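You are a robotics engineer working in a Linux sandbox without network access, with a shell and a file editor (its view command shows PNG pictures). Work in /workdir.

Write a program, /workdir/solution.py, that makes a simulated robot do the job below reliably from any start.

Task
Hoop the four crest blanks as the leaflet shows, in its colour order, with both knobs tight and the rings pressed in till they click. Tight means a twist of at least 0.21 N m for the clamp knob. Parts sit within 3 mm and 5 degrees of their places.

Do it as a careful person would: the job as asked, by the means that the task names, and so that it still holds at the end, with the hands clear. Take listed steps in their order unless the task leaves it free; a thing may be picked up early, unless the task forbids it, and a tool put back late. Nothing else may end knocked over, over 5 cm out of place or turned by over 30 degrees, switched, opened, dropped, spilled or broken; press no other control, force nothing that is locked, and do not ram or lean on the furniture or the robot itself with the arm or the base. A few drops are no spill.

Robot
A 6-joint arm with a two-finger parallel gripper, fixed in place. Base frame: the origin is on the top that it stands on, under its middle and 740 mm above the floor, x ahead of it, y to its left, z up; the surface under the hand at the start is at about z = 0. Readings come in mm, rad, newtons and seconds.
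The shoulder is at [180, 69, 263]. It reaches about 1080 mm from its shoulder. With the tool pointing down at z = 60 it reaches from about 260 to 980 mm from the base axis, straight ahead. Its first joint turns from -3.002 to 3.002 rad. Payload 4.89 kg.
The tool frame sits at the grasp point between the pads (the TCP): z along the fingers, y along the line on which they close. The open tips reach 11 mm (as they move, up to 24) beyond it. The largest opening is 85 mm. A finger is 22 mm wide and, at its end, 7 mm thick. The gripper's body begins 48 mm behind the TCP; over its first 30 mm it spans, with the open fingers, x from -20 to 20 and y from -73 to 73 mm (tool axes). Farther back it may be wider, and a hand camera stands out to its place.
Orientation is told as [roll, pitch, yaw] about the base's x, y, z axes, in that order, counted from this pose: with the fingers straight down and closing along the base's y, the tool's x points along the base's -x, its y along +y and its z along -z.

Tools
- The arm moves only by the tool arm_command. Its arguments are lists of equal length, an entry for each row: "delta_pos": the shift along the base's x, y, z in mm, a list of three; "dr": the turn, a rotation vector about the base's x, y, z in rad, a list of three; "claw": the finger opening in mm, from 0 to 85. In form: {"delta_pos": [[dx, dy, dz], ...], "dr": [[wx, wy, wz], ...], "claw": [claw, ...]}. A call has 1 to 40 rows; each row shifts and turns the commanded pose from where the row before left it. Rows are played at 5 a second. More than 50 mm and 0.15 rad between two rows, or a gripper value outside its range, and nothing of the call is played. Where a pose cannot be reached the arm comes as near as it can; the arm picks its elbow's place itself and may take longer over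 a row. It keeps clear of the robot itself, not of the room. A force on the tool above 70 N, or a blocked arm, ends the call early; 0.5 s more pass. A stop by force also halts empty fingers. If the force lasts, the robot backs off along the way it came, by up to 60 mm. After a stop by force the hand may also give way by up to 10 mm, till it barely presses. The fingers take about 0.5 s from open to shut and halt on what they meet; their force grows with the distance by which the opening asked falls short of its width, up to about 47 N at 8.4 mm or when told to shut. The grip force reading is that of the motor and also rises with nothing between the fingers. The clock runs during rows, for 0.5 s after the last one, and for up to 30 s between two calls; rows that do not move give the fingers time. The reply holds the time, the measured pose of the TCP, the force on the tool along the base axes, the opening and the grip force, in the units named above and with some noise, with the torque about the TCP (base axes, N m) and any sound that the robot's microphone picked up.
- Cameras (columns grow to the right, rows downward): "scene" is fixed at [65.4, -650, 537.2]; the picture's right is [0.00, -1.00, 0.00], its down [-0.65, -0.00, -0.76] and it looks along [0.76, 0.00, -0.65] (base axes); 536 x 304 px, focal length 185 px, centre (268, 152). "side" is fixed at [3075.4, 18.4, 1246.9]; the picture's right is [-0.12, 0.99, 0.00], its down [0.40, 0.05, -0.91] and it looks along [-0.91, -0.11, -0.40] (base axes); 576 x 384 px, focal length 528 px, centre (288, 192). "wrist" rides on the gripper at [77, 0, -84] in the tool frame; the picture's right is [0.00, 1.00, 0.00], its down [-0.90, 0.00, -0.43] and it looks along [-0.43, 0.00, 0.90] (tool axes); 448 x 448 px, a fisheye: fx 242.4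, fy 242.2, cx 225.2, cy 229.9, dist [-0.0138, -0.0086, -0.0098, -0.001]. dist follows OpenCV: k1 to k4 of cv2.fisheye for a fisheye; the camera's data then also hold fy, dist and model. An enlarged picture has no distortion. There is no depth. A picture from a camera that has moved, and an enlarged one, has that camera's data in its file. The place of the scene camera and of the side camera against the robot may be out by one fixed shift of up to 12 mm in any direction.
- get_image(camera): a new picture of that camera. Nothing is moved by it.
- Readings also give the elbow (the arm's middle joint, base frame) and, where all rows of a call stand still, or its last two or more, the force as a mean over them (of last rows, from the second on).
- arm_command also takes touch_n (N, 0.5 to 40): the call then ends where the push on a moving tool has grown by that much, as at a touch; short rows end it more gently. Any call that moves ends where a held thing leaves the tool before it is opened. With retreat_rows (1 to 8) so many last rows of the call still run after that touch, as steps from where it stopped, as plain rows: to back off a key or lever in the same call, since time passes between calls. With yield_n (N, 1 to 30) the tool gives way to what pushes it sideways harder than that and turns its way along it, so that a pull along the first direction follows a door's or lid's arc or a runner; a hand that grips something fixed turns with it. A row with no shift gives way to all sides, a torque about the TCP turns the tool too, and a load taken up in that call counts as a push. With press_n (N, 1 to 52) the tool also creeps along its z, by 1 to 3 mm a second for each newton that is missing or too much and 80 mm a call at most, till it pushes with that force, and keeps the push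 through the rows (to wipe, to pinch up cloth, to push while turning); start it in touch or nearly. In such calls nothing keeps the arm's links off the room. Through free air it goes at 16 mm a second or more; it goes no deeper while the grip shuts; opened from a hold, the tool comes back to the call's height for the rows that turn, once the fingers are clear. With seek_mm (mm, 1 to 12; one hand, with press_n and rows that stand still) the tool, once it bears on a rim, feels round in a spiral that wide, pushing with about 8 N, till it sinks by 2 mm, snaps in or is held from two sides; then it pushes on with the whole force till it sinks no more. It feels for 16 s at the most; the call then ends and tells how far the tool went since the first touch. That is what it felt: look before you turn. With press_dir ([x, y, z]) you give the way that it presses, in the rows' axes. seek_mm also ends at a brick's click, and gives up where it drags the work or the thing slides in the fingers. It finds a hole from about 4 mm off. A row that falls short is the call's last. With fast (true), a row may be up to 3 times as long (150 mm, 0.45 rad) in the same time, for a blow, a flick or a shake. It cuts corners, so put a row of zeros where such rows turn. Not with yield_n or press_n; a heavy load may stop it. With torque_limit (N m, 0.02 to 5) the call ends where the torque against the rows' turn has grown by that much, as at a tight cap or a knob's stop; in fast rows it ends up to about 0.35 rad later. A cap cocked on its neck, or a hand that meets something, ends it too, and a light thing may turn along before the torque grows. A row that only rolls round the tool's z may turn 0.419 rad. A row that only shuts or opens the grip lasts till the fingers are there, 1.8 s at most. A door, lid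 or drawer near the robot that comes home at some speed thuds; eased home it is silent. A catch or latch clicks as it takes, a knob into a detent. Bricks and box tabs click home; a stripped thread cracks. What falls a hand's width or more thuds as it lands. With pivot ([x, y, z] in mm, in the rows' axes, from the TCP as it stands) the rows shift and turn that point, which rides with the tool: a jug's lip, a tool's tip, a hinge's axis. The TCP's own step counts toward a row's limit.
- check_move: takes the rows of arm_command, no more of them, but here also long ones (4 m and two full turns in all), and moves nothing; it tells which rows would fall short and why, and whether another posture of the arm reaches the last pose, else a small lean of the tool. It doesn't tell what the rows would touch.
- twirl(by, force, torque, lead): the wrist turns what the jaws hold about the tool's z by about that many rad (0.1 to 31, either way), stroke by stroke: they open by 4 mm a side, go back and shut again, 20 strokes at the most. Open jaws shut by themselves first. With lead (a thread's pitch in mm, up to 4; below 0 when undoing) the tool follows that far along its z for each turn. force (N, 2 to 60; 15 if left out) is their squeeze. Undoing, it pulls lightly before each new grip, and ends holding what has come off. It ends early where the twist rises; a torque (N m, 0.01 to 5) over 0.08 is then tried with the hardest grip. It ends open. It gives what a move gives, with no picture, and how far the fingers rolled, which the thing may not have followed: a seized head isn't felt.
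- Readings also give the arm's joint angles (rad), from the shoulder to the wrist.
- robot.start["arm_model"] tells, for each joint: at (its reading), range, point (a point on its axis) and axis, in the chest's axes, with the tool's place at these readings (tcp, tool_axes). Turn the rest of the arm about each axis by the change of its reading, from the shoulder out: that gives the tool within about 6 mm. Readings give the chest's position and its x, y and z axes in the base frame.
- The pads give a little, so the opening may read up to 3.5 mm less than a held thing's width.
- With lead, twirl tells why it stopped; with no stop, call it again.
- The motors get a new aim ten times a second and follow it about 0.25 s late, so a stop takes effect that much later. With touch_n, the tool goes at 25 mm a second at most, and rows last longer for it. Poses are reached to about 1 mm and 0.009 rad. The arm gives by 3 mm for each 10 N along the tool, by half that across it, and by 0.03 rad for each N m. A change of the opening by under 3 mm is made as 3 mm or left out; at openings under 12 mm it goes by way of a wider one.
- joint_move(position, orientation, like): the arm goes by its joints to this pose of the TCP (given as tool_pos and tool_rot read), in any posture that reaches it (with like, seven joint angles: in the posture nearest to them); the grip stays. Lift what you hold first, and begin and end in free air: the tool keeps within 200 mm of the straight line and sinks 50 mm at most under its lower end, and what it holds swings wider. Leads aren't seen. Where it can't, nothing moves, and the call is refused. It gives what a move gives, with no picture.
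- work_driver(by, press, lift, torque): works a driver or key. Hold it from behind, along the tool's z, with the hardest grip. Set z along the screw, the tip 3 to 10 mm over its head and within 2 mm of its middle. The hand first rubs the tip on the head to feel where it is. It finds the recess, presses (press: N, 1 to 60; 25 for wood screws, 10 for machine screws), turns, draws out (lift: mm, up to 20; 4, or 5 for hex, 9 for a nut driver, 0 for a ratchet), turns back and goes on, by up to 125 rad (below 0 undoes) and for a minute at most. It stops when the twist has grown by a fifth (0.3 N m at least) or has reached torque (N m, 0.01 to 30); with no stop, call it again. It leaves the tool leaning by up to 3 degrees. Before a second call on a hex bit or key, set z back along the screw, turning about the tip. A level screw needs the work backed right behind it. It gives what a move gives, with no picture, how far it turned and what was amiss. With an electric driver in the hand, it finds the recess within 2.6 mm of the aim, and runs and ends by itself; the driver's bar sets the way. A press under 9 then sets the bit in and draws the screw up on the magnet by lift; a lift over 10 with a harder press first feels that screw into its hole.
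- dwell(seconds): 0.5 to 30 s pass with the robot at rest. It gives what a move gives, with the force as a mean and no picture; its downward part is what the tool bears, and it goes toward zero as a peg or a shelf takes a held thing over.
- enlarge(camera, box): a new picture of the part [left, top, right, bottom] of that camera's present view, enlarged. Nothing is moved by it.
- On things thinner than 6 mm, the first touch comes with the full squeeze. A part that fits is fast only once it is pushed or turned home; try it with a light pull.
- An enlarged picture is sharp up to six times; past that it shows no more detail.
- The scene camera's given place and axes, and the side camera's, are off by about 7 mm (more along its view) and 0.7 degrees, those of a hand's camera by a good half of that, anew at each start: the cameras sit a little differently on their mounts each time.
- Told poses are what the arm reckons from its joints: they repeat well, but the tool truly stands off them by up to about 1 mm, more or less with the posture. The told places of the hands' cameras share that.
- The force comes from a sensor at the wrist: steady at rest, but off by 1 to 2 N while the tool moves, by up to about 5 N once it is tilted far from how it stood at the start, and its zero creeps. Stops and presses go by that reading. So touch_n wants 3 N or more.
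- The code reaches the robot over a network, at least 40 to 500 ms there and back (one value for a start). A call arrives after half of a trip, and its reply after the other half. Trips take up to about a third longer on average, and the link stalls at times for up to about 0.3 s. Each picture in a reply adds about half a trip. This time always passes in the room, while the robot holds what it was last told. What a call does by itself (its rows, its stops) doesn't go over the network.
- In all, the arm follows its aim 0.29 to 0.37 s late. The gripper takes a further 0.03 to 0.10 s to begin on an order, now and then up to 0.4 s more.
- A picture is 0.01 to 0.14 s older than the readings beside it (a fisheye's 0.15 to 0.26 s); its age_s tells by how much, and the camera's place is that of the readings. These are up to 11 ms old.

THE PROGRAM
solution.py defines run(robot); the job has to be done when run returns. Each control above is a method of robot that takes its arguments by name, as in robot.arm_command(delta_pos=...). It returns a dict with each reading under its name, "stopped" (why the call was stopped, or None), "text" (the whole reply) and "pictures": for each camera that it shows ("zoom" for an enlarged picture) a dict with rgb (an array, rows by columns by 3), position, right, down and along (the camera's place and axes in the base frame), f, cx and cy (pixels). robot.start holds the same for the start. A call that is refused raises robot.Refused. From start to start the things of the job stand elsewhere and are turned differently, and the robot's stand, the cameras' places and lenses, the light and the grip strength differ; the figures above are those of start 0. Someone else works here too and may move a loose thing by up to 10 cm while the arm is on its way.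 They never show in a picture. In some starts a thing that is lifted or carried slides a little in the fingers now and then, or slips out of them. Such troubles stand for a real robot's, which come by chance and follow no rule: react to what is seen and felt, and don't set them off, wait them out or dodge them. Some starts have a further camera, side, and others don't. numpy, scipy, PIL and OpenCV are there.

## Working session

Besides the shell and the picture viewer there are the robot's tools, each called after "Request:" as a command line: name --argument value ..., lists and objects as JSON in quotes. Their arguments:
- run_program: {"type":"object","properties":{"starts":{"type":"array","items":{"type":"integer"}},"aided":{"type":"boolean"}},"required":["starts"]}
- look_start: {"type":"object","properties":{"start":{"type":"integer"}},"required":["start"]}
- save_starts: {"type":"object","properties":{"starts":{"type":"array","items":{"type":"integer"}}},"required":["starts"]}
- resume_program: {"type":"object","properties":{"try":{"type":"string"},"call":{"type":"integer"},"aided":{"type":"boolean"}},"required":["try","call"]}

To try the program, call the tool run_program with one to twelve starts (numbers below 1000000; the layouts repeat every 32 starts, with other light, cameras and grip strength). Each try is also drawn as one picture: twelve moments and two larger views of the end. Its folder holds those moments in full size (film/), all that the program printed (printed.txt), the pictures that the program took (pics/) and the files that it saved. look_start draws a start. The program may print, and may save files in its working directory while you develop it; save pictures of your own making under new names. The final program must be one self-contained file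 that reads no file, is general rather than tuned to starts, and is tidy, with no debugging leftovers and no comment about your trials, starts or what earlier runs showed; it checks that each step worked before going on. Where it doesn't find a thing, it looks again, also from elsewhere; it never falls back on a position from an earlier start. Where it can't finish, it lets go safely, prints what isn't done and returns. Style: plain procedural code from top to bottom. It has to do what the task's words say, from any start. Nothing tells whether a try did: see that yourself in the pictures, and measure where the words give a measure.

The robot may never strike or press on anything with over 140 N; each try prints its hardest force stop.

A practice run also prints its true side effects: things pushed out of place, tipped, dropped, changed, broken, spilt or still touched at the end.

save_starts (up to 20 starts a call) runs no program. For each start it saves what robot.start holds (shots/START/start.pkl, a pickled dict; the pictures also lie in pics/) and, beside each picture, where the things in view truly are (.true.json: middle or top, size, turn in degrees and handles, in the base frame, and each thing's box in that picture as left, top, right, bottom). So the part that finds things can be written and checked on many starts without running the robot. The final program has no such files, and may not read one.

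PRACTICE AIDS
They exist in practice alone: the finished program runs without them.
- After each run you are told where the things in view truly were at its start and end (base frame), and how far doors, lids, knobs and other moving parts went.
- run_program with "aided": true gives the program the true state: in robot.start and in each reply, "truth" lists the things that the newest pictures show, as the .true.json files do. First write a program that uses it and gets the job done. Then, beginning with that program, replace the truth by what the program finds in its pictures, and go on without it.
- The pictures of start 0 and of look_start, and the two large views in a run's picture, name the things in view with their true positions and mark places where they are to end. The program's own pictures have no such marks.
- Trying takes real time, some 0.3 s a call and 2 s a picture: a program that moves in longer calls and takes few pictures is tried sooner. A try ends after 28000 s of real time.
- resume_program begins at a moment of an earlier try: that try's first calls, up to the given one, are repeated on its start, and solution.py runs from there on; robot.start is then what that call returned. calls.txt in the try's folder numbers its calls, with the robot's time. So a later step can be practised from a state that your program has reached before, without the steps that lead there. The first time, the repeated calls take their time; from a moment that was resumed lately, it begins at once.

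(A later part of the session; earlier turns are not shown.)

View /workdir/runs/039_start18/film.png

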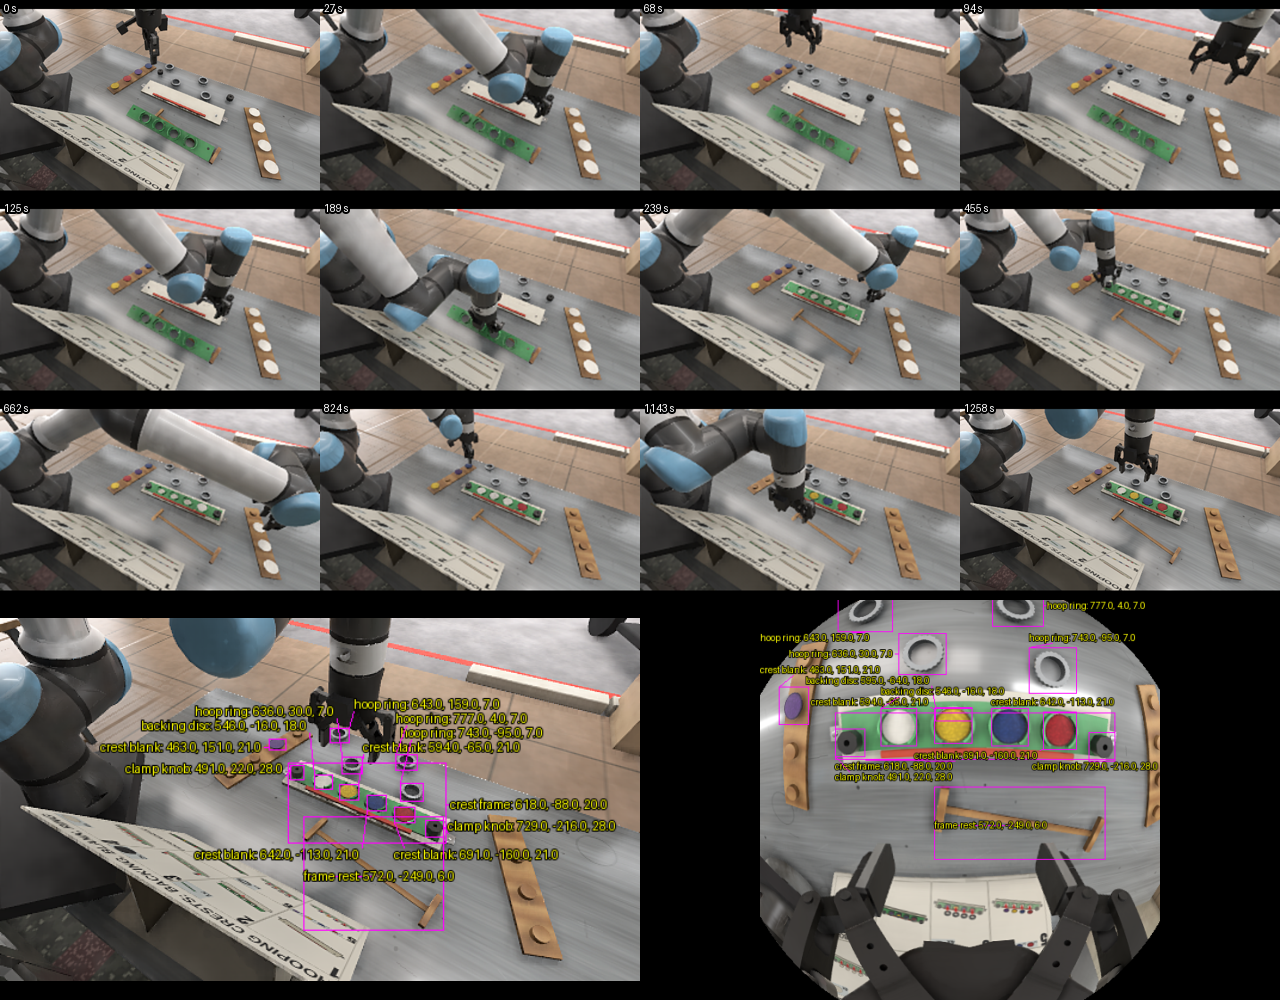

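View /workdir/runs/039_start21/film.png

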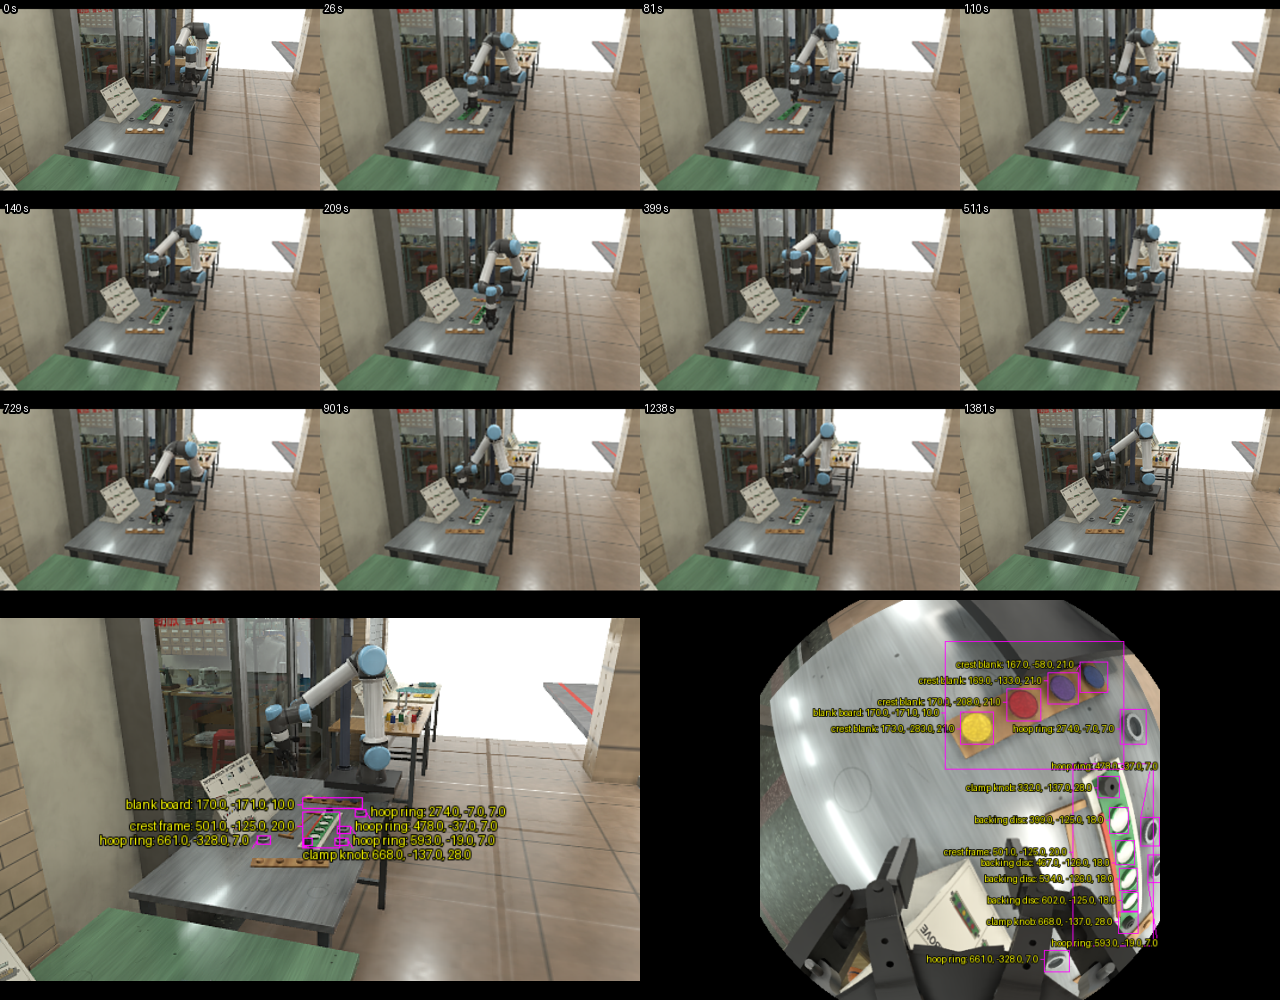

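```bash
cd /workdir && sed -n 420,860p solution.py
```

```text
    view = corrected(picture, state["mount"])
    view["hand"], view["opening"] = hand(), state["now"]["width"]
    return view


def wide_view():
    return as_view(call("get_image", camera="wrist")["pictures"]["wrist"])


def close_view(point, radius):
    """An enlarged picture of the ball of this radius about the point."""
    rotation, position = hand()
    lens = dict(state["lens"], eye=position + rotation @ state["lens"]["eye"], axes=state["lens"]["axes"] @ rotation.T)
    middle = project(lens, point)
    half = np.clip(lens["f"] * radius / np.linalg.norm(point - lens["eye"]), 37, 150)
    middle = np.clip(middle, half, np.array(lens["rgb"].shape[1::-1]) - half - 1)
    box = [int(round(v)) for v in (*(middle - half), *(middle + half))]
    return as_view(call("enlarge", camera="wrist", box=box)["pictures"]["zoom"])


def redness(rgb):
    red, green, blue = np.moveaxis(rgb, -1, 0)
    return (red - green - np.abs(blue - green)) / (rgb.mean(-1) + 20)


def greenness(rgb):
    return (rgb[..., 1] - np.maximum(rgb[..., 0], rgb[..., 2])) / (rgb.mean(-1) + 20)


def bars(mask, points, least):
    """The blobs of a mask over a grid of points, each as (middle, direction, length, width, its points)."""
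    count, labels = cv2.connectedComponents(mask.astype(np.uint8))
    found = []
    for index in np.flatnonzero(np.bincount(labels.ravel(), minlength=count)[1:] >= least) + 1:
        spots = points[labels == index]
        axes = np.linalg.svd(spots - spots.mean(0), full_matrices=False)[2][:2]
        low, high = np.percentile((spots - spots.mean(0)) @ axes.T, [0.5, 99.5], axis=0)
        found.append((spots.mean(0) + (low + high) / 2 @ axes, axes[0], *(high - low), spots))
    return found


# ---------------------------------------------------------------- fitting outlines

def arc(middle, radius, count, start=0.0, end=2 * np.pi):
    angles = start + (np.arange(count) + 0.5) * (end - start) / count
    normals = np.stack([np.cos(angles), np.sin(angles), np.zeros(count)], 1)
    return np.asarray(middle, float) + radius * normals, normals


def line(start, end, normal, count):
    return np.linspace(start, end, count), np.tile(np.asarray(normal, float), (count, 1))


def joined(pieces):
    return tuple(np.concatenate(part) for part in zip(*pieces))


def silhouette(points, normals, eye, depth, rounding):
    """Where a wall with these top edges and rounded corners ends for the eye; walls seen at a graze are left out."""
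    facing = (unit(eye - points) * normals).sum(-1)
    cores = points - rounding * normals - np.outer(np.where(facing > 0, depth - rounding, rounding), UP)
    aside = unit(np.cross(np.cross(UP, normals), eye - cores))
    clear = (facing < 0.02) | (facing > 0.2)
    return (cores + rounding * aside)[clear], normals[clear]


def fluted(radius, z, depth):
    """A circle with eight flutes of this depth."""
    points, normals = arc([0, 0, z], radius, int(30 + 2 * radius))
    points -= normals * depth * np.abs(np.sin(4 * np.arctan2(normals[:, 1:2], normals[:, :1])))
    return points, unit(np.cross(np.roll(points, -1, 0) - np.roll(points, 1, 0), UP))


def round_outline(kind):
    """The outline of a round part about the middle of its top, as a function of the eye's place."""
    edges = [(*fluted(radius, -depth, PARTS[kind]["flutes"] * (radius > 10)), *facings)
             for radius, depth, *facings in PARTS[kind]["edges"]]

    def outline(eye):
        pieces = []
        for points, normals, least, most in edges:
            facing = (unit(eye - points) * normals).sum(-1)
            shown = (facing > least) & (facing < most)
            pieces.append((points[shown], normals[shown]))
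        return joined(pieces)
    return outline


def past_collars(pieces, eye):
    """The pieces of the frame's outline, less what its collars hide from the eye."""
    points, normals = joined(pieces)
    free = np.ones(len(points), bool)
    for z in np.linspace(FRAME_THICK, COLLAR_TOP + 1, 9):
        for socket in SOCKETS:
            x, y = np.abs(seen_at(eye, points, z) - socket)[:, :2].T
            free &= ~((np.abs(np.hypot(x, y) - 24.3) < 2.7) & (x > 11))
    return points[free], normals[free]


def window_outline(eye):
    """Where the frame's green ends in its four windows, about the middle of its underside."""
    circles = [arc(socket + UP * FRAME_THICK, 17.2, 60) for socket in SOCKETS]
    return past_collars([silhouette(points, -normals, eye, FRAME_THICK, 0.0) for points, normals in circles], eye)


def frame_outline(eye):
    sides = [line([-183, y, FRAME_THICK], [183, y, FRAME_THICK], [0, np.sign(y), 0], 120) for y in (-29, 29)]
    sides += [line([x, -26, FRAME_THICK], [x, 26, FRAME_THICK], [np.sign(x), 0, 0], 24) for x in (-186, 186)]
    walls = [silhouette(*side, eye, FRAME_THICK, 0.0) for side in sides]
    return joined([past_collars(walls, eye), window_outline(eye)])


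def fence_outline(eye):
    pieces = [line([-127, y, FENCE_TOP], [127, y, FENCE_TOP], [0, y - 35, 0], 100) for y in (30, 40)]
    pieces += [line([x, 32, FENCE_TOP], [x, 38, FENCE_TOP], [x, 0, 0], 12) for x in (-130, 130)]
    points, normals = joined(pieces)
    return silhouette(points, unit(normals), eye, FENCE_TOP - PLATE_TOP, 2.1)


def find_edges(view, pose, outline, reach, tint):
    """Looks across the outline for edges: where the tint ends or, with no tint, where the colour changes.

    Gives the outline's points and directions, the pixels' rays in the camera's axes, and how many points
    were in sight.
    """
    points, normals = outline(inward(pose, view["eye"]))
    shown = in_sight(view, outward(pose, [points + normals * reach, points - normals * reach])).all(0)
    points, normals = points[shown], normals[shown]
    if not len(points):
        return points, normals, normals, 0
    pixel = np.linalg.norm(outward(pose, points.mean(0)) - view["eye"]) / view["f"]
    step = pixel / 2
    margin = 5
    offsets = np.arange(-np.ceil(reach / step) - margin, np.ceil(reach / step) + margin + 1) * step
    rgb = colours(view, outward(pose, points[:, None] + normals[:, None] * offsets[:, None]))
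    if tint is None:
        slope = np.linalg.norm(ndimage.gaussian_filter1d(np.log(rgb + 25), 1.6, axis=1, order=1), axis=-1)
    else:
        slope = -ndimage.gaussian_filter1d(tint(rgb), 1.6, axis=1, order=1)
    peaks = (slope >= np.roll(slope, 1, 1)) & (slope > np.roll(slope, -1, 1)) & (np.abs(offsets) <= reach + step)
    best = (slope * peaks * np.exp(-0.5 * (offsets / reach) ** 2))[:, 1:-1].argmax(1) + 1
    before, top, after = (slope[np.arange(len(best)), best + k] for k in (-1, 0, 1))
    found = peaks[np.arange(len(best)), best] & (top > 0.012)
    offset = offsets[best] + step * 0.5 * (before - after) / np.minimum(before - 2 * top + after, -1e-9)
    rays = unit(outward(pose, points + normals * offset[:, None]) - view["eye"]) @ view["axes"].T
    return points[found], np.cross(UP, normals[found]), rays[found], len(points)


def misses(view, pose, edges):
    """How far each ray passes by its piece of the outline."""
    points, tangents, rays, _ = edges
    return ((outward(pose, points) - view["eye"]) * unit(np.cross(rays @ view["axes"], tangents @ pose[0].T))).sum(1)


def shifted(pose, change):
    """The pose after a shift and a turn, both in its own axes."""
    return pose[0] @ Rotation.from_rotvec(change[3:]).as_matrix(), pose[1] + pose[0] @ change[:3]


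def fit(views, pose, outline, free, reaches, tint=None):
    """Fits the free ones of the pose's six measures. Gives the pose and the share of the outline that matches."""
    free = list(free)
    scale = np.array([1, 1, 1, 0.02, 0.02, 0.02])[free]
    share = 0.0
    for reach in reaches:
        edges = [find_edges(view, pose, outline, reach, tint) for view in views]
        if sum(len(edge[0]) for edge in edges) < 15:
            return pose, 0.0

        def moved(values):
            change = np.zeros(6)
            change[free] = values * scale
            return shifted(pose, change)

        def residuals(values):
            trial = moved(values)
            return np.concatenate([misses(view, trial, edge) for view, edge in zip(views, edges)] + [0.03 * values])

        result = least_squares(residuals, np.zeros(len(free)), loss="cauchy", f_scale=reach / 4, max_nfev=25)
        pose = moved(result.x)
        share = (np.abs(result.fun[:-len(free)]) < 0.4 * reach).sum() / sum(edge[3] for edge in edges)
    return pose, share


def contrast(view, pose, outline):
    """How sharply the colour changes right across the outline, from 0 to 1."""
    points, normals = outline(inward(pose, view["eye"]))
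    pairs = outward(pose, points[:, None] + normals[:, None] * np.array([[-0.35], [0.35]]))
    inner, outer = np.moveaxis(np.log(colours(view, pairs) + 25), 1, 0)
    change = np.linalg.norm(outer - inner, axis=-1)[in_sight(view, pairs).all(1)]
    return (change / (change + 0.15)).sum() / (len(change) + 1)


def edge_field(rgb, blur, floor):
    """Edges as complex numbers: the angle is twice that of the edge's normal, the size tends to 1."""
    slope_y, slope_x = np.gradient(cv2.GaussianBlur(np.log(rgb + 25), (0, 0), blur), axis=(0, 1))
    slope = slope_x + 1j * slope_y
    strength = np.sqrt((np.abs(slope) ** 2).sum(-1)) + 1e-9
    return (slope ** 2).sum(-1) / strength / (strength + floor)


def match(field, points, normals, step):
    """For each cell of the field, how well an outline about it lies along the edges."""
    half = int(np.abs(points[:, :2]).max() / step) + 2
    kernel = np.zeros((2 * half + 1, 2 * half + 1), complex)
    cells = np.round(points[:, :2] / step).astype(int) + half
    np.add.at(kernel, (cells[:, 1], cells[:, 0]), (normals[:, 0] + 1j * normals[:, 1]) ** 2 / len(points))
    return sum(cv2.filter2D(np.float32(a), -1, np.float32(b), borderType=cv2.BORDER_CONSTANT)
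               for a, b in ((field.real, kernel.real), (field.imag, kernel.imag)))


def spot(view, pose, outline, span, step=0.4):
    """Slides the outline on a level, up to span either way. Gives the best pose and its score."""
    points, normals = outline(inward(pose, view["eye"]))
    points, further = (seen_at(view["eye"], outward(pose, points + along * np.cross(UP, normals)), pose[1][2]) - pose[1]
                       for along in (0, 0.1))
    size = np.ceil((span + np.abs(points).max()) / step)
    plane = grid(np.arange(-size, size + 1) * step, np.arange(-size, size + 1) * step, 0)
    room = plane + pose[1]
    seen = cv2.resize(np.uint8(in_sight(view, room[::4, ::4])), room.shape[1::-1], interpolation=cv2.INTER_NEAREST)
    field = edge_field(colours(view, room), 1.0, 0.04) * seen
    scores = match(field, points, unit(np.cross(further - points, UP)), step)
    scores[np.abs(plane).max(-1) > span] = -1
    best = np.unravel_index(scores.argmax(), scores.shape)
    return (pose[0], room[best]), float(scores[best])


# ---------------------------------------------------------------- finding the plate

def plate_in(view):
    """The plate's pose from its red fence and the pale face beside it, or None."""
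    steps = np.arange(-640, 641, 2.0)
    points = grid(steps + view["eye"][0], steps + view["eye"][1], FENCE_TOP - 2)
    seen = in_sight(view, points)
    for middle, along, length, width, _ in bars((redness(colours(view, points)) > 0.3) & seen, points, 150):
        if not (240 < length < 280 and width < 24):
            continue
        poses, paleness = [], []
        for sign in (1, -1):
            rotation = turn(np.arctan2(sign * along[1], sign * along[0]))
            poses.append((rotation, at_height(middle - rotation[:, 1] * 35, 0)))
            face = outward(poses[-1], grid(np.arange(-175, 176, 5), np.arange(-32, 19, 5), PLATE_TOP))
            shown = colours(view, face).min(-1)[in_sight(view, face)]
            paleness.append(np.percentile(shown, 20) if len(shown) > 300 else np.nan)
        if max(paleness) > 140 and abs(paleness[0] - paleness[1]) > 25:
            return poses[int(np.argmax(paleness))]
    return None


def find_plate():
    """Looks down from above the place where the hand began, turning it, and then from a little aside."""
    for aside, z in ((0, 400), (0, 480), (0.25, 400), (-0.25, 400)):
        point = at_height(state["pivot"] + turn(aside) @ (state["home"] - state["pivot"]), z)
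        for swing in (0, 2.1, -2.1):
            stand_at(point, turn(heading(within_reach(point)) + swing))
            plate = plate_in(wide_view())
            if plate is not None:
                return plate
    raise Trouble("the plate with the red fence was not found")


def calibrate():
    """Views the fence's ends from several sides, and fits the plate's pose and the error of the camera's mount."""
    plate = state["plate"]
    both = sorted(outward(plate, [[x, 35, FENCE_TOP] for x in (-130, 130)]), key=lambda end: gap(end, state["pivot"]))
    near, far = both[:1], both[1:]
    views = []
    for ends, swing in ((both, 2.3), (both, -0.8), (far, -2.3), (far, 0.8), (near, 2.3), (near, -0.8)):
        middle = np.mean(ends, 0)
        rotation = turn(heading(middle) + swing)
        station = at_height(middle + 45 * rotation[:, 0], 170) if len(ends) == 2 else at_height(middle, 75)
        move(within_reach(station), rotation)
        views += [close_view(end, 50) for end in ends]
    scale = np.array([4, 4, 4, 0.01, 0.01, 0.01, 1, 1, 0.01])

    def trial(values):
        values = values * scale
        return [corrected(view, values[:6]) for view in views], shifted(plate, np.r_[values[6:8], 0, 0, 0, values[8]])

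    def residuals(values):
        seen, pose = trial(values)
        return np.concatenate([misses(view, pose, edge) for view, edge in zip(seen, edges)] + [0.2 * values[:6]])

    values = np.zeros(9)
    for reach in (16, 8, 4, 2, 1, 1):
        seen, pose = trial(values)
        edges = [find_edges(view, pose, fence_outline, reach, redness) for view in seen]
        result = least_squares(residuals, values, loss="cauchy", f_scale=reach / 3)
        values = result.x
    share = (np.abs(result.fun[:-6]) < 0.4).sum() / (1 + sum(edge[3] for edge in edges))
    state["mount"], state["plate"] = (values * scale)[:6], trial(values)[1]
    return share > 0.6


# ---------------------------------------------------------------- finding the parts

def hue_of(rgb):
    """A colour's direction on the colour wheel, as long as the colour is strong."""
    return (rgb @ np.exp(2j * np.pi * np.arange(3) / 3)) / (rgb.mean(-1) + 20)


def chart(views, z, rims, step=1.25):
    """Lays the views over one level plane. Gives its points, how well the rims fit about each, and its colours."""
    points = outward(state["plate"], grid(np.arange(-620, 620, step), np.arange(-400, 400, step), z))
    outline = joined([arc([0, 0, 0], radius, 64) for radius in rims])
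    total, scores, paint = 1e-9, 0.0, 0.0
    for view in views:
        coarse = points[::4, ::4]
        steep = cv2.resize(unit(view["eye"] - coarse)[..., 2], points.shape[1::-1])
        seen = cv2.resize(np.float32(in_sight(view, coarse)), points.shape[1::-1])
        weight = (cv2.blur(seen, (int(2 * max(rims) / step),) * 2) * steep) ** 4 * seen
        rgb = colours(view, points)
        scores = scores + weight * match(edge_field(rgb, 0.8, 0.03) * seen, *outline, step)
        paint = paint + weight[..., None] * rgb
        total = total + weight
    return points, scores / (total + 0.01), paint / total[..., None] / state["white"]


def sort_of(kind, distances, paint):
    """Tells a part by the colours at these distances from its middle.

    Gives a blank's place in the leaflet's order, 0 for any other part, and None if it is no such part.
    """
    inner, outer = PARTS[kind]["face"]
    face = paint[(distances >= inner) & (distances < outer)]
    colour = np.median(face, 0)
    hue, bright = hue_of(colour), colour.mean()
    if kind == "blank":
        off = np.abs(np.angle(hue / state["order"]))
        return int(off.argmin()) if abs(hue) > 0.22 and off.min() < 0.35 else None
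    if kind == "backing":
        dim, lit = np.percentile(face.mean(-1), [10, 90])
        fits = np.percentile(np.abs(hue_of(face)), 90) < 0.18 and dim > max(95, 0.52 * lit)
    elif kind == "ring":
        fits = abs(hue) < 0.15 and bright > 90
    else:
        fits = abs(hue) < 0.15 and paint[distances < 3].mean(-1).min() < 0.65 * bright
    return 0 if fits else None


def peaks_of(scores, least):
    return map(tuple, np.argwhere((scores == ndimage.maximum_filter(scores, 17)) & (scores > least)))


def sightings(views, kind):
    """Where parts of this kind seem to lie in the views, the likeliest first."""
    part, found = PARTS[kind], []
    for rest in part["rests"]:
        points, scores, paint = chart(views, rest + part["height"], part["rims"])
        for cell in peaks_of(scores, 0.33):
            near = tuple(slice(max(0, i - 24), i + 25) for i in cell)
            sort = sort_of(kind, np.linalg.norm(points[near] - points[cell], axis=-1), paint[near])
            if sort is not None and leaflet_room(points[cell]) > 10 and gap(points[cell], state["pivot"]) > 170:
                found.append({"kind": kind, "top": points[cell], "sort": sort,
                              "score": scores[cell] + 0.05 * (rest == part["rests"][0])})
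    found.sort(key=lambda sighting: -sighting["score"])
    return [sighting for index, sighting in enumerate(found)
            if all(gap(sighting["top"], other["top"]) > 25 for other in found[:index])]


def look_over_table():
    """Wide pictures of the whole work place, each time from other stations."""
    plate = state["plate"]
    shift = np.array([(0, 0, 0), (70, 30, -30), (-70, -30, 30), (0, 60, 0)][state["looks"] % 4])
    state["looks"] += 1
    near_end = np.sign(inward(plate, state["pivot"])[0])
    views = []
    state["claw"] = 85.0
    for x, y, facing in ((-170, 0, -1), (170, 0, -1), (290, -10, 1), (0, -10, 1), (-290, -10, 1)):
        stand_at(outward(plate, [x * near_end, y, 260] + shift), turn(yaw_of(plate[0]) + facing * np.pi / 2))
        views.append(wide_view())
    return views


def take_stock(views):
    """Notes the loose parts, the frame, and whatever else stands in a finger's way."""
    found = [sighting for kind in PARTS for sighting in sightings(views, kind)]
    outdone = [any(other["score"] > sighting["score"] and gap(other["top"], sighting["top"]) < 15 for other in found)
               for sighting in found]
    state["loose"] = [dict(sighting, score=sighting["score"] - 0.25 * beaten)
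                      for sighting, beaten in zip(found, outdone)
                      if all(gap(sighting["top"], place) > 15 for place in state["placed"][sighting["kind"]])]
    points, _, paint = chart(views, 12, (10,), 2.0)
    state["clutter"] = points[np.abs(hue_of(paint)) > 0.25]
    state["frame"] = None
    for middle, along, length, width, _ in bars(greenness(paint) > 0.12, points, 2000):
        if 345 < length < 405 and 45 < width < 90:
            state["frame"] = turn(np.arctan2(along[1], along[0])), middle


def table_colour(views):
    """The light's colour cast, from the grey table before the plate."""
    points = outward(state["plate"], grid(np.arange(-300, 300, 5), np.arange(-220, -50, 5), 0))
    rgb = np.concatenate([colours(view, points)[in_sight(view, points)] for view in views]) + 1
    return np.clip(np.median(rgb / rgb.mean(-1, keepdims=True), 0), 0.85, 1.15)


# ---------------------------------------------------------------- reading the leaflet

def drawings_in(view, middle, size):
    """The leaflet's drawings of the whole frame about this point, as poses on its face with their lengths."""
    points = outward((state["plate"][0], at_height(middle, 0)),
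                     grid(np.arange(-size, size, 0.5), np.arange(-size, size, 0.5), DRAWING_HEIGHT))
    green = np.uint8((greenness(colours(view, points) / state["white"]) > 0.1) & in_sight(view, points))
    green = cv2.morphologyEx(green, cv2.MORPH_CLOSE, np.ones((3, 25), np.uint8))
    found = []
    for centre, along, length, width, _ in bars(green, points, 600):
        if 62 < length < 100 and width < 20 and abs(along @ state["plate"][0][:, 0]) > 0.94:
            along = along * np.sign(along @ state["plate"][0][:, 0])
            found.append(((turn(np.arctan2(along[1], along[0])), centre), length))
    return sorted(found, key=lambda drawing: -inward(state["plate"], drawing[0][1])[0])


def order_in(view, pose, length):
    """The hues of a drawing's four blanks, in the order of the sockets, or None if it is not the view from above."""
    face = pose[0] @ Rotation.from_rotvec([np.pi / 2 - LEAFLET_LEAN, 0, 0]).as_matrix(), pose[1]
    scale = length / 372
    patch = grid(np.linspace(-8, 8, 7), np.linspace(-8, 8, 7), 0)
    hues = np.array([hue_of(np.median(colours(view, outward(face, (patch + socket) * scale)), (0, 1)) / state["white"])
                     for socket in SOCKETS])
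    red = [redness(colours(view, outward(face, grid(np.linspace(-110, 110, 40), side * np.arange(28, 50), 0) * scale))
                   / state["white"]).max(0) for side in (1, -1)]
    above, below = (np.percentile(side, 15) for side in red)
    apart = min(abs(np.angle(a / b)) for a, b in itertools.combinations(hues, 2))
    if np.abs(hues).min() < 0.15 or apart < 0.35 or abs(above - below) < 0.42:
        return None
    return hues if above > below else hues[::-1]


def read_leaflet():
    """Finds the view from above on the leaflet behind the fence, and takes the colour order and the leaflet's place."""
    plate = state["plate"]
    for x, y, z in ((100, 20, 260), (-60, 20, 260), (220, 20, 260), (100, 70, 330), (100, -20, 200), (-200, 20, 260)):
        stand_at(outward(plate, [x, y, z]), turn(yaw_of(plate[0]) + np.pi / 2))
        middle = outward(plate, [x + 30, y + 190, DRAWING_HEIGHT])
        for pose, _ in drawings_in(close_view(middle, 130), middle, 230):
            view = close_view(pose[1], 55)
            for pose, length in drawings_in(view, pose[1], 55):
                state["order"] = order_in(view, pose, length)
                if state["order"] is not None:
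                    foot = [-153, -DRAWING_HEIGHT * np.tan(LEAFLET_LEAN), -DRAWING_HEIGHT]
```

```bash
cd /workdir && cat src/f_parts.py; cat src/zz_dev.py; cat mk.sh
```

```text
# ---------------------------------------------------------------- finding the parts

def hue_of(rgb):
    """A colour's direction on the colour wheel, as long as the colour is strong."""
    return (rgb @ np.exp(2j * np.pi * np.arange(3) / 3)) / (rgb.mean(-1) + 20)


def chart(views, z, rims, step=1.25):
    """Lays the views over one level plane. Gives its points, how well the rims fit about each, and its colours."""
    points = outward(state["plate"], grid(np.arange(-620, 620, step), np.arange(-400, 400, step), z))
    outline = joined([arc([0, 0, 0], radius, 64) for radius in rims])
    total, scores, paint = 1e-9, 0.0, 0.0
    for view in views:
        coarse = points[::4, ::4]
        steep = cv2.resize(unit(view["eye"] - coarse)[..., 2], points.shape[1::-1])
        seen = cv2.resize(np.float32(in_sight(view, coarse)), points.shape[1::-1])
        weight = (cv2.blur(seen, (int(2 * max(rims) / step),) * 2) * steep) ** 4 * seen
        rgb = colours(view, points)
        scores = scores + weight * match(edge_field(rgb, 0.8, 0.03) * seen, *outline, step)
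        paint = paint + weight[..., None] * rgb
        total = total + weight
    return points, scores / (total + 0.01), paint / total[..., None] / state["white"]


def sort_of(kind, distances, paint):
    """Tells a part by the colours at these distances from its middle.

    Gives a blank's place in the leaflet's order, 0 for any other part, and None if it is no such part.
    """
    inner, outer = PARTS[kind]["face"]
    face = paint[(distances >= inner) & (distances < outer)]
    colour = np.median(face, 0)
    hue, bright = hue_of(colour), colour.mean()
    if kind == "blank":
        off = np.abs(np.angle(hue / state["order"]))
        return int(off.argmin()) if abs(hue) > 0.22 and off.min() < 0.35 else None
    if kind == "backing":
        dim, lit = np.percentile(face.mean(-1), [10, 90])
        fits = np.percentile(np.abs(hue_of(face)), 90) < 0.18 and dim > max(95, 0.52 * lit)
    elif kind == "ring":
        fits = abs(hue) < 0.15 and bright > 90
    else:
        fits = abs(hue) < 0.15 and paint[distances < 3].mean(-1).min() < 0.65 * bright
    return 0 if fits else None


def peaks_of(scores, least):
    return map(tuple, np.argwhere((scores == ndimage.maximum_filter(scores, 17)) & (scores > least)))


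def sightings(views, kind):
    """Where parts of this kind seem to lie in the views, the likeliest first."""
    part, found = PARTS[kind], []
    for rest in part["rests"]:
        points, scores, paint = chart(views, rest + part["height"], part["rims"])
        for cell in peaks_of(scores, 0.33):
            near = tuple(slice(max(0, i - 24), i + 25) for i in cell)
            sort = sort_of(kind, np.linalg.norm(points[near] - points[cell], axis=-1), paint[near])
            if sort is not None and leaflet_room(points[cell]) > 10 and gap(points[cell], state["pivot"]) > 170:
                found.append({"kind": kind, "top": points[cell], "sort": sort,
                              "score": scores[cell] + 0.05 * (rest == part["rests"][0])})
    found.sort(key=lambda sighting: -sighting["score"])
    return [sighting for index, sighting in enumerate(found)
            if all(gap(sighting["top"], other["top"]) > 25 for other in found[:index])]


def look_over_table():
    """Wide pictures of the whole work place, each time from other stations."""
    plate = state["plate"]
    shift = np.array([(0, 0, 0), (70, 30, -30), (-70, -30, 30), (0, 60, 0)][state["looks"] % 4])
    state["looks"] += 1
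    near_end = np.sign(inward(plate, state["pivot"])[0])
    views = []
    state["claw"] = 85.0
    for x, y, facing in ((-170, 0, -1), (170, 0, -1), (290, -10, 1), (0, -10, 1), (-290, -10, 1)):
        stand_at(outward(plate, [x * near_end, y, 260] + shift), turn(yaw_of(plate[0]) + facing * np.pi / 2))
        views.append(wide_view())
    return views


def take_stock(views):
    """Notes the loose parts, the frame, and whatever else stands in a finger's way."""
    found = [sighting for kind in PARTS for sighting in sightings(views, kind)]
    outdone = [any(other["score"] > sighting["score"] and gap(other["top"], sighting["top"]) < 15 for other in found)
               for sighting in found]
    state["loose"] = [dict(sighting, score=sighting["score"] - 0.25 * beaten)
                      for sighting, beaten in zip(found, outdone)
                      if all(gap(sighting["top"], place) > 15 for place in state["placed"][sighting["kind"]])]
    points, _, paint = chart(views, 12, (10,), 2.0)
    state["clutter"] = points[np.abs(hue_of(paint)) > 0.25]
    state["frame"] = None
    for middle, along, length, width, _ in bars(greenness(paint) > 0.12, points, 2000):
        if 345 < length < 405 and 45 < width < 90:
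            state["frame"] = turn(np.arctan2(along[1], along[0])), middle
    for kind in PARTS:  #DEV
        print("stock", kind, *[f"{s['top'].round()}{s['score']:.2f}" for s in state["loose"] if s["kind"] == kind])  #DEV
    print("stock frame", state["frame"] and state["frame"][1])  #DEV


def table_colour(views):
    """The light's colour cast, from the grey table before the plate."""
    points = outward(state["plate"], grid(np.arange(-300, 300, 5), np.arange(-220, -50, 5), 0))
    rgb = np.concatenate([colours(view, points)[in_sight(view, points)] for view in views]) + 1
    return np.clip(np.median(rgb / rgb.mean(-1, keepdims=True), 0), 0.85, 1.15)

# ---- dev harness
import traceback as _traceback, pickle as _pk, builtins as _bi
_LOG = open('log.txt', 'w')
def print(*a): _bi.print(f"[{state['now']['t']:.0f}]", *a, file=_LOG, flush=True)
np.set_printoptions(suppress=True, precision=2, linewidth=200)
_views = []
_as_view = as_view
def as_view(picture):
    v = _as_view(picture); v['call'] = _n[0]; v['truth'] = _truth[0]; _views.append(v)
    return v
_n = [0]; _truth = [None]
_CALLS = open('calls.log', 'w')
class _Spy:
    def __init__(s, r): s.r = r; s.start = _pk.load(open('/workdir/shots/0/start.pkl', 'rb')) if _RESUME else r.start; s.Refused = r.Refused; _truth[0] = r.start.get('truth')
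    def __getattr__(s, name):
        f = getattr(s.r, name)
        def g(**k):
            r = f(**k); _n[0] += 1
            if r.get('truth'): _truth[0] = r['truth']
            o = {a: b for a, b in k.items() if a not in ('delta_pos', 'dr', 'claw')}
            if 'tool_pos' in r:
                skip = ('t', 'tool_pos', 'tool_rot', 'ft_force', 'ft_torque', 'width', 'finger_force', 'joint angles', 'elbow', 'chest position', 'chest axes', 'mean force', "joints allow a turn about the tool's z of")
                extra = ' '.join(l[:110] for l in r['text'].split('\n') if l.split(':')[0] not in skip)
                d = np.sum(k['delta_pos'], 0).round(1).tolist() if 'delta_pos' in k else ''
                _bi.print(_n[0], r['t'], name[:5], o or '', d, k.get('claw', [''])[-1], '>', r['tool_pos'], r['tool_rot'], 'F', r.get('mean force', r['ft_force']), 'Tz', r['ft_torque'][2], 'w', r['width'], r['finger_force'], extra, file=_CALLS, flush=True)
            else:
                _bi.print(_n[0], name, o, r['text'][:100] if name == 'check_move' else '', file=_CALLS, flush=True)
            return r
        return g
def truth_in_hand():
    if not _truth[0]: return ''
    t = min((t for t in _truth[0] if 'centre' in t), key=lambda t: np.linalg.norm(np.array(t['centre']) - hand()[1] + [0, 0, 15]))
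    mine = outward(carried(hand(), state['held']['pose']), -UP * PARTS[state['held']['kind']]['height'] / 2)
    return f"TRUTH {t['name']} {(np.array(t['centre']) - mine) @ hand()[0]} tilt {t['tilt']}"
_RESUME = None
def save_point(steps):
    global _RESUME
    if _RESUME:
        d = _pk.load(open(_RESUME, 'rb')); _RESUME = None
        keep = {k: state[k] for k in ('robot',)}
        state.update(d["state"]); state.update(keep); del steps[:len(steps) - d['left']]; _n[0] = d['call']
        state['now'] = state['robot'].r.start; state['aim'] = hand()
        print('RESUMED', steps[0][0])
    _pk.dump(dict(state={k: v for k, v in state.items() if k != 'robot'}, left=len(steps), call=_n[0]), open(f'point_{_n[0]}.pkl', 'wb'))
_poses = []
_play = play
def play(shifts, turns, **options):
    r, p = state['aim']
    for a, b in zip(shifts, turns):
        r, p = Rotation.from_rotvec(b).as_matrix() @ r, p + a
        if np.any(a) or np.any(b): _poses.append((_n[0] + 1, r, p))
    return _play(shifts, turns, **options)
def _rooms():
    if state.get('leaflet') is None: return
    low = {}
    for n, r, p in _poses: low[n] = min(low.get(n, 1e9), arm_room(p, r))
    print('ROOM', [(n, round(v)) for n, v in sorted(low.items(), key=lambda e: e[1])[:6]])
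_run = run
def run(robot):
    try:
        _run(_Spy(robot))
    finally:
        _rooms()
        _pk.dump(dict(views=_views, state={k: v for k, v in state.items() if k != 'robot'}, truth0=robot.start.get('truth')), open('dump.pkl', 'wb'))
#!/bin/sh
# usage: mk.sh [resume point]
cat src/[a-y]*.py > core.py
cat core.py src/z_run.py src/zz_dev.py > solution.py
[ -n "$1" ] && sed -i "s#^_RESUME = None#_RESUME = '/workdir/$1'#" solution.py
python3 -m pyflakes solution.py 2>/dev/null; python3 -c "import ast;ast.parse(open('solution.py').read())"
```

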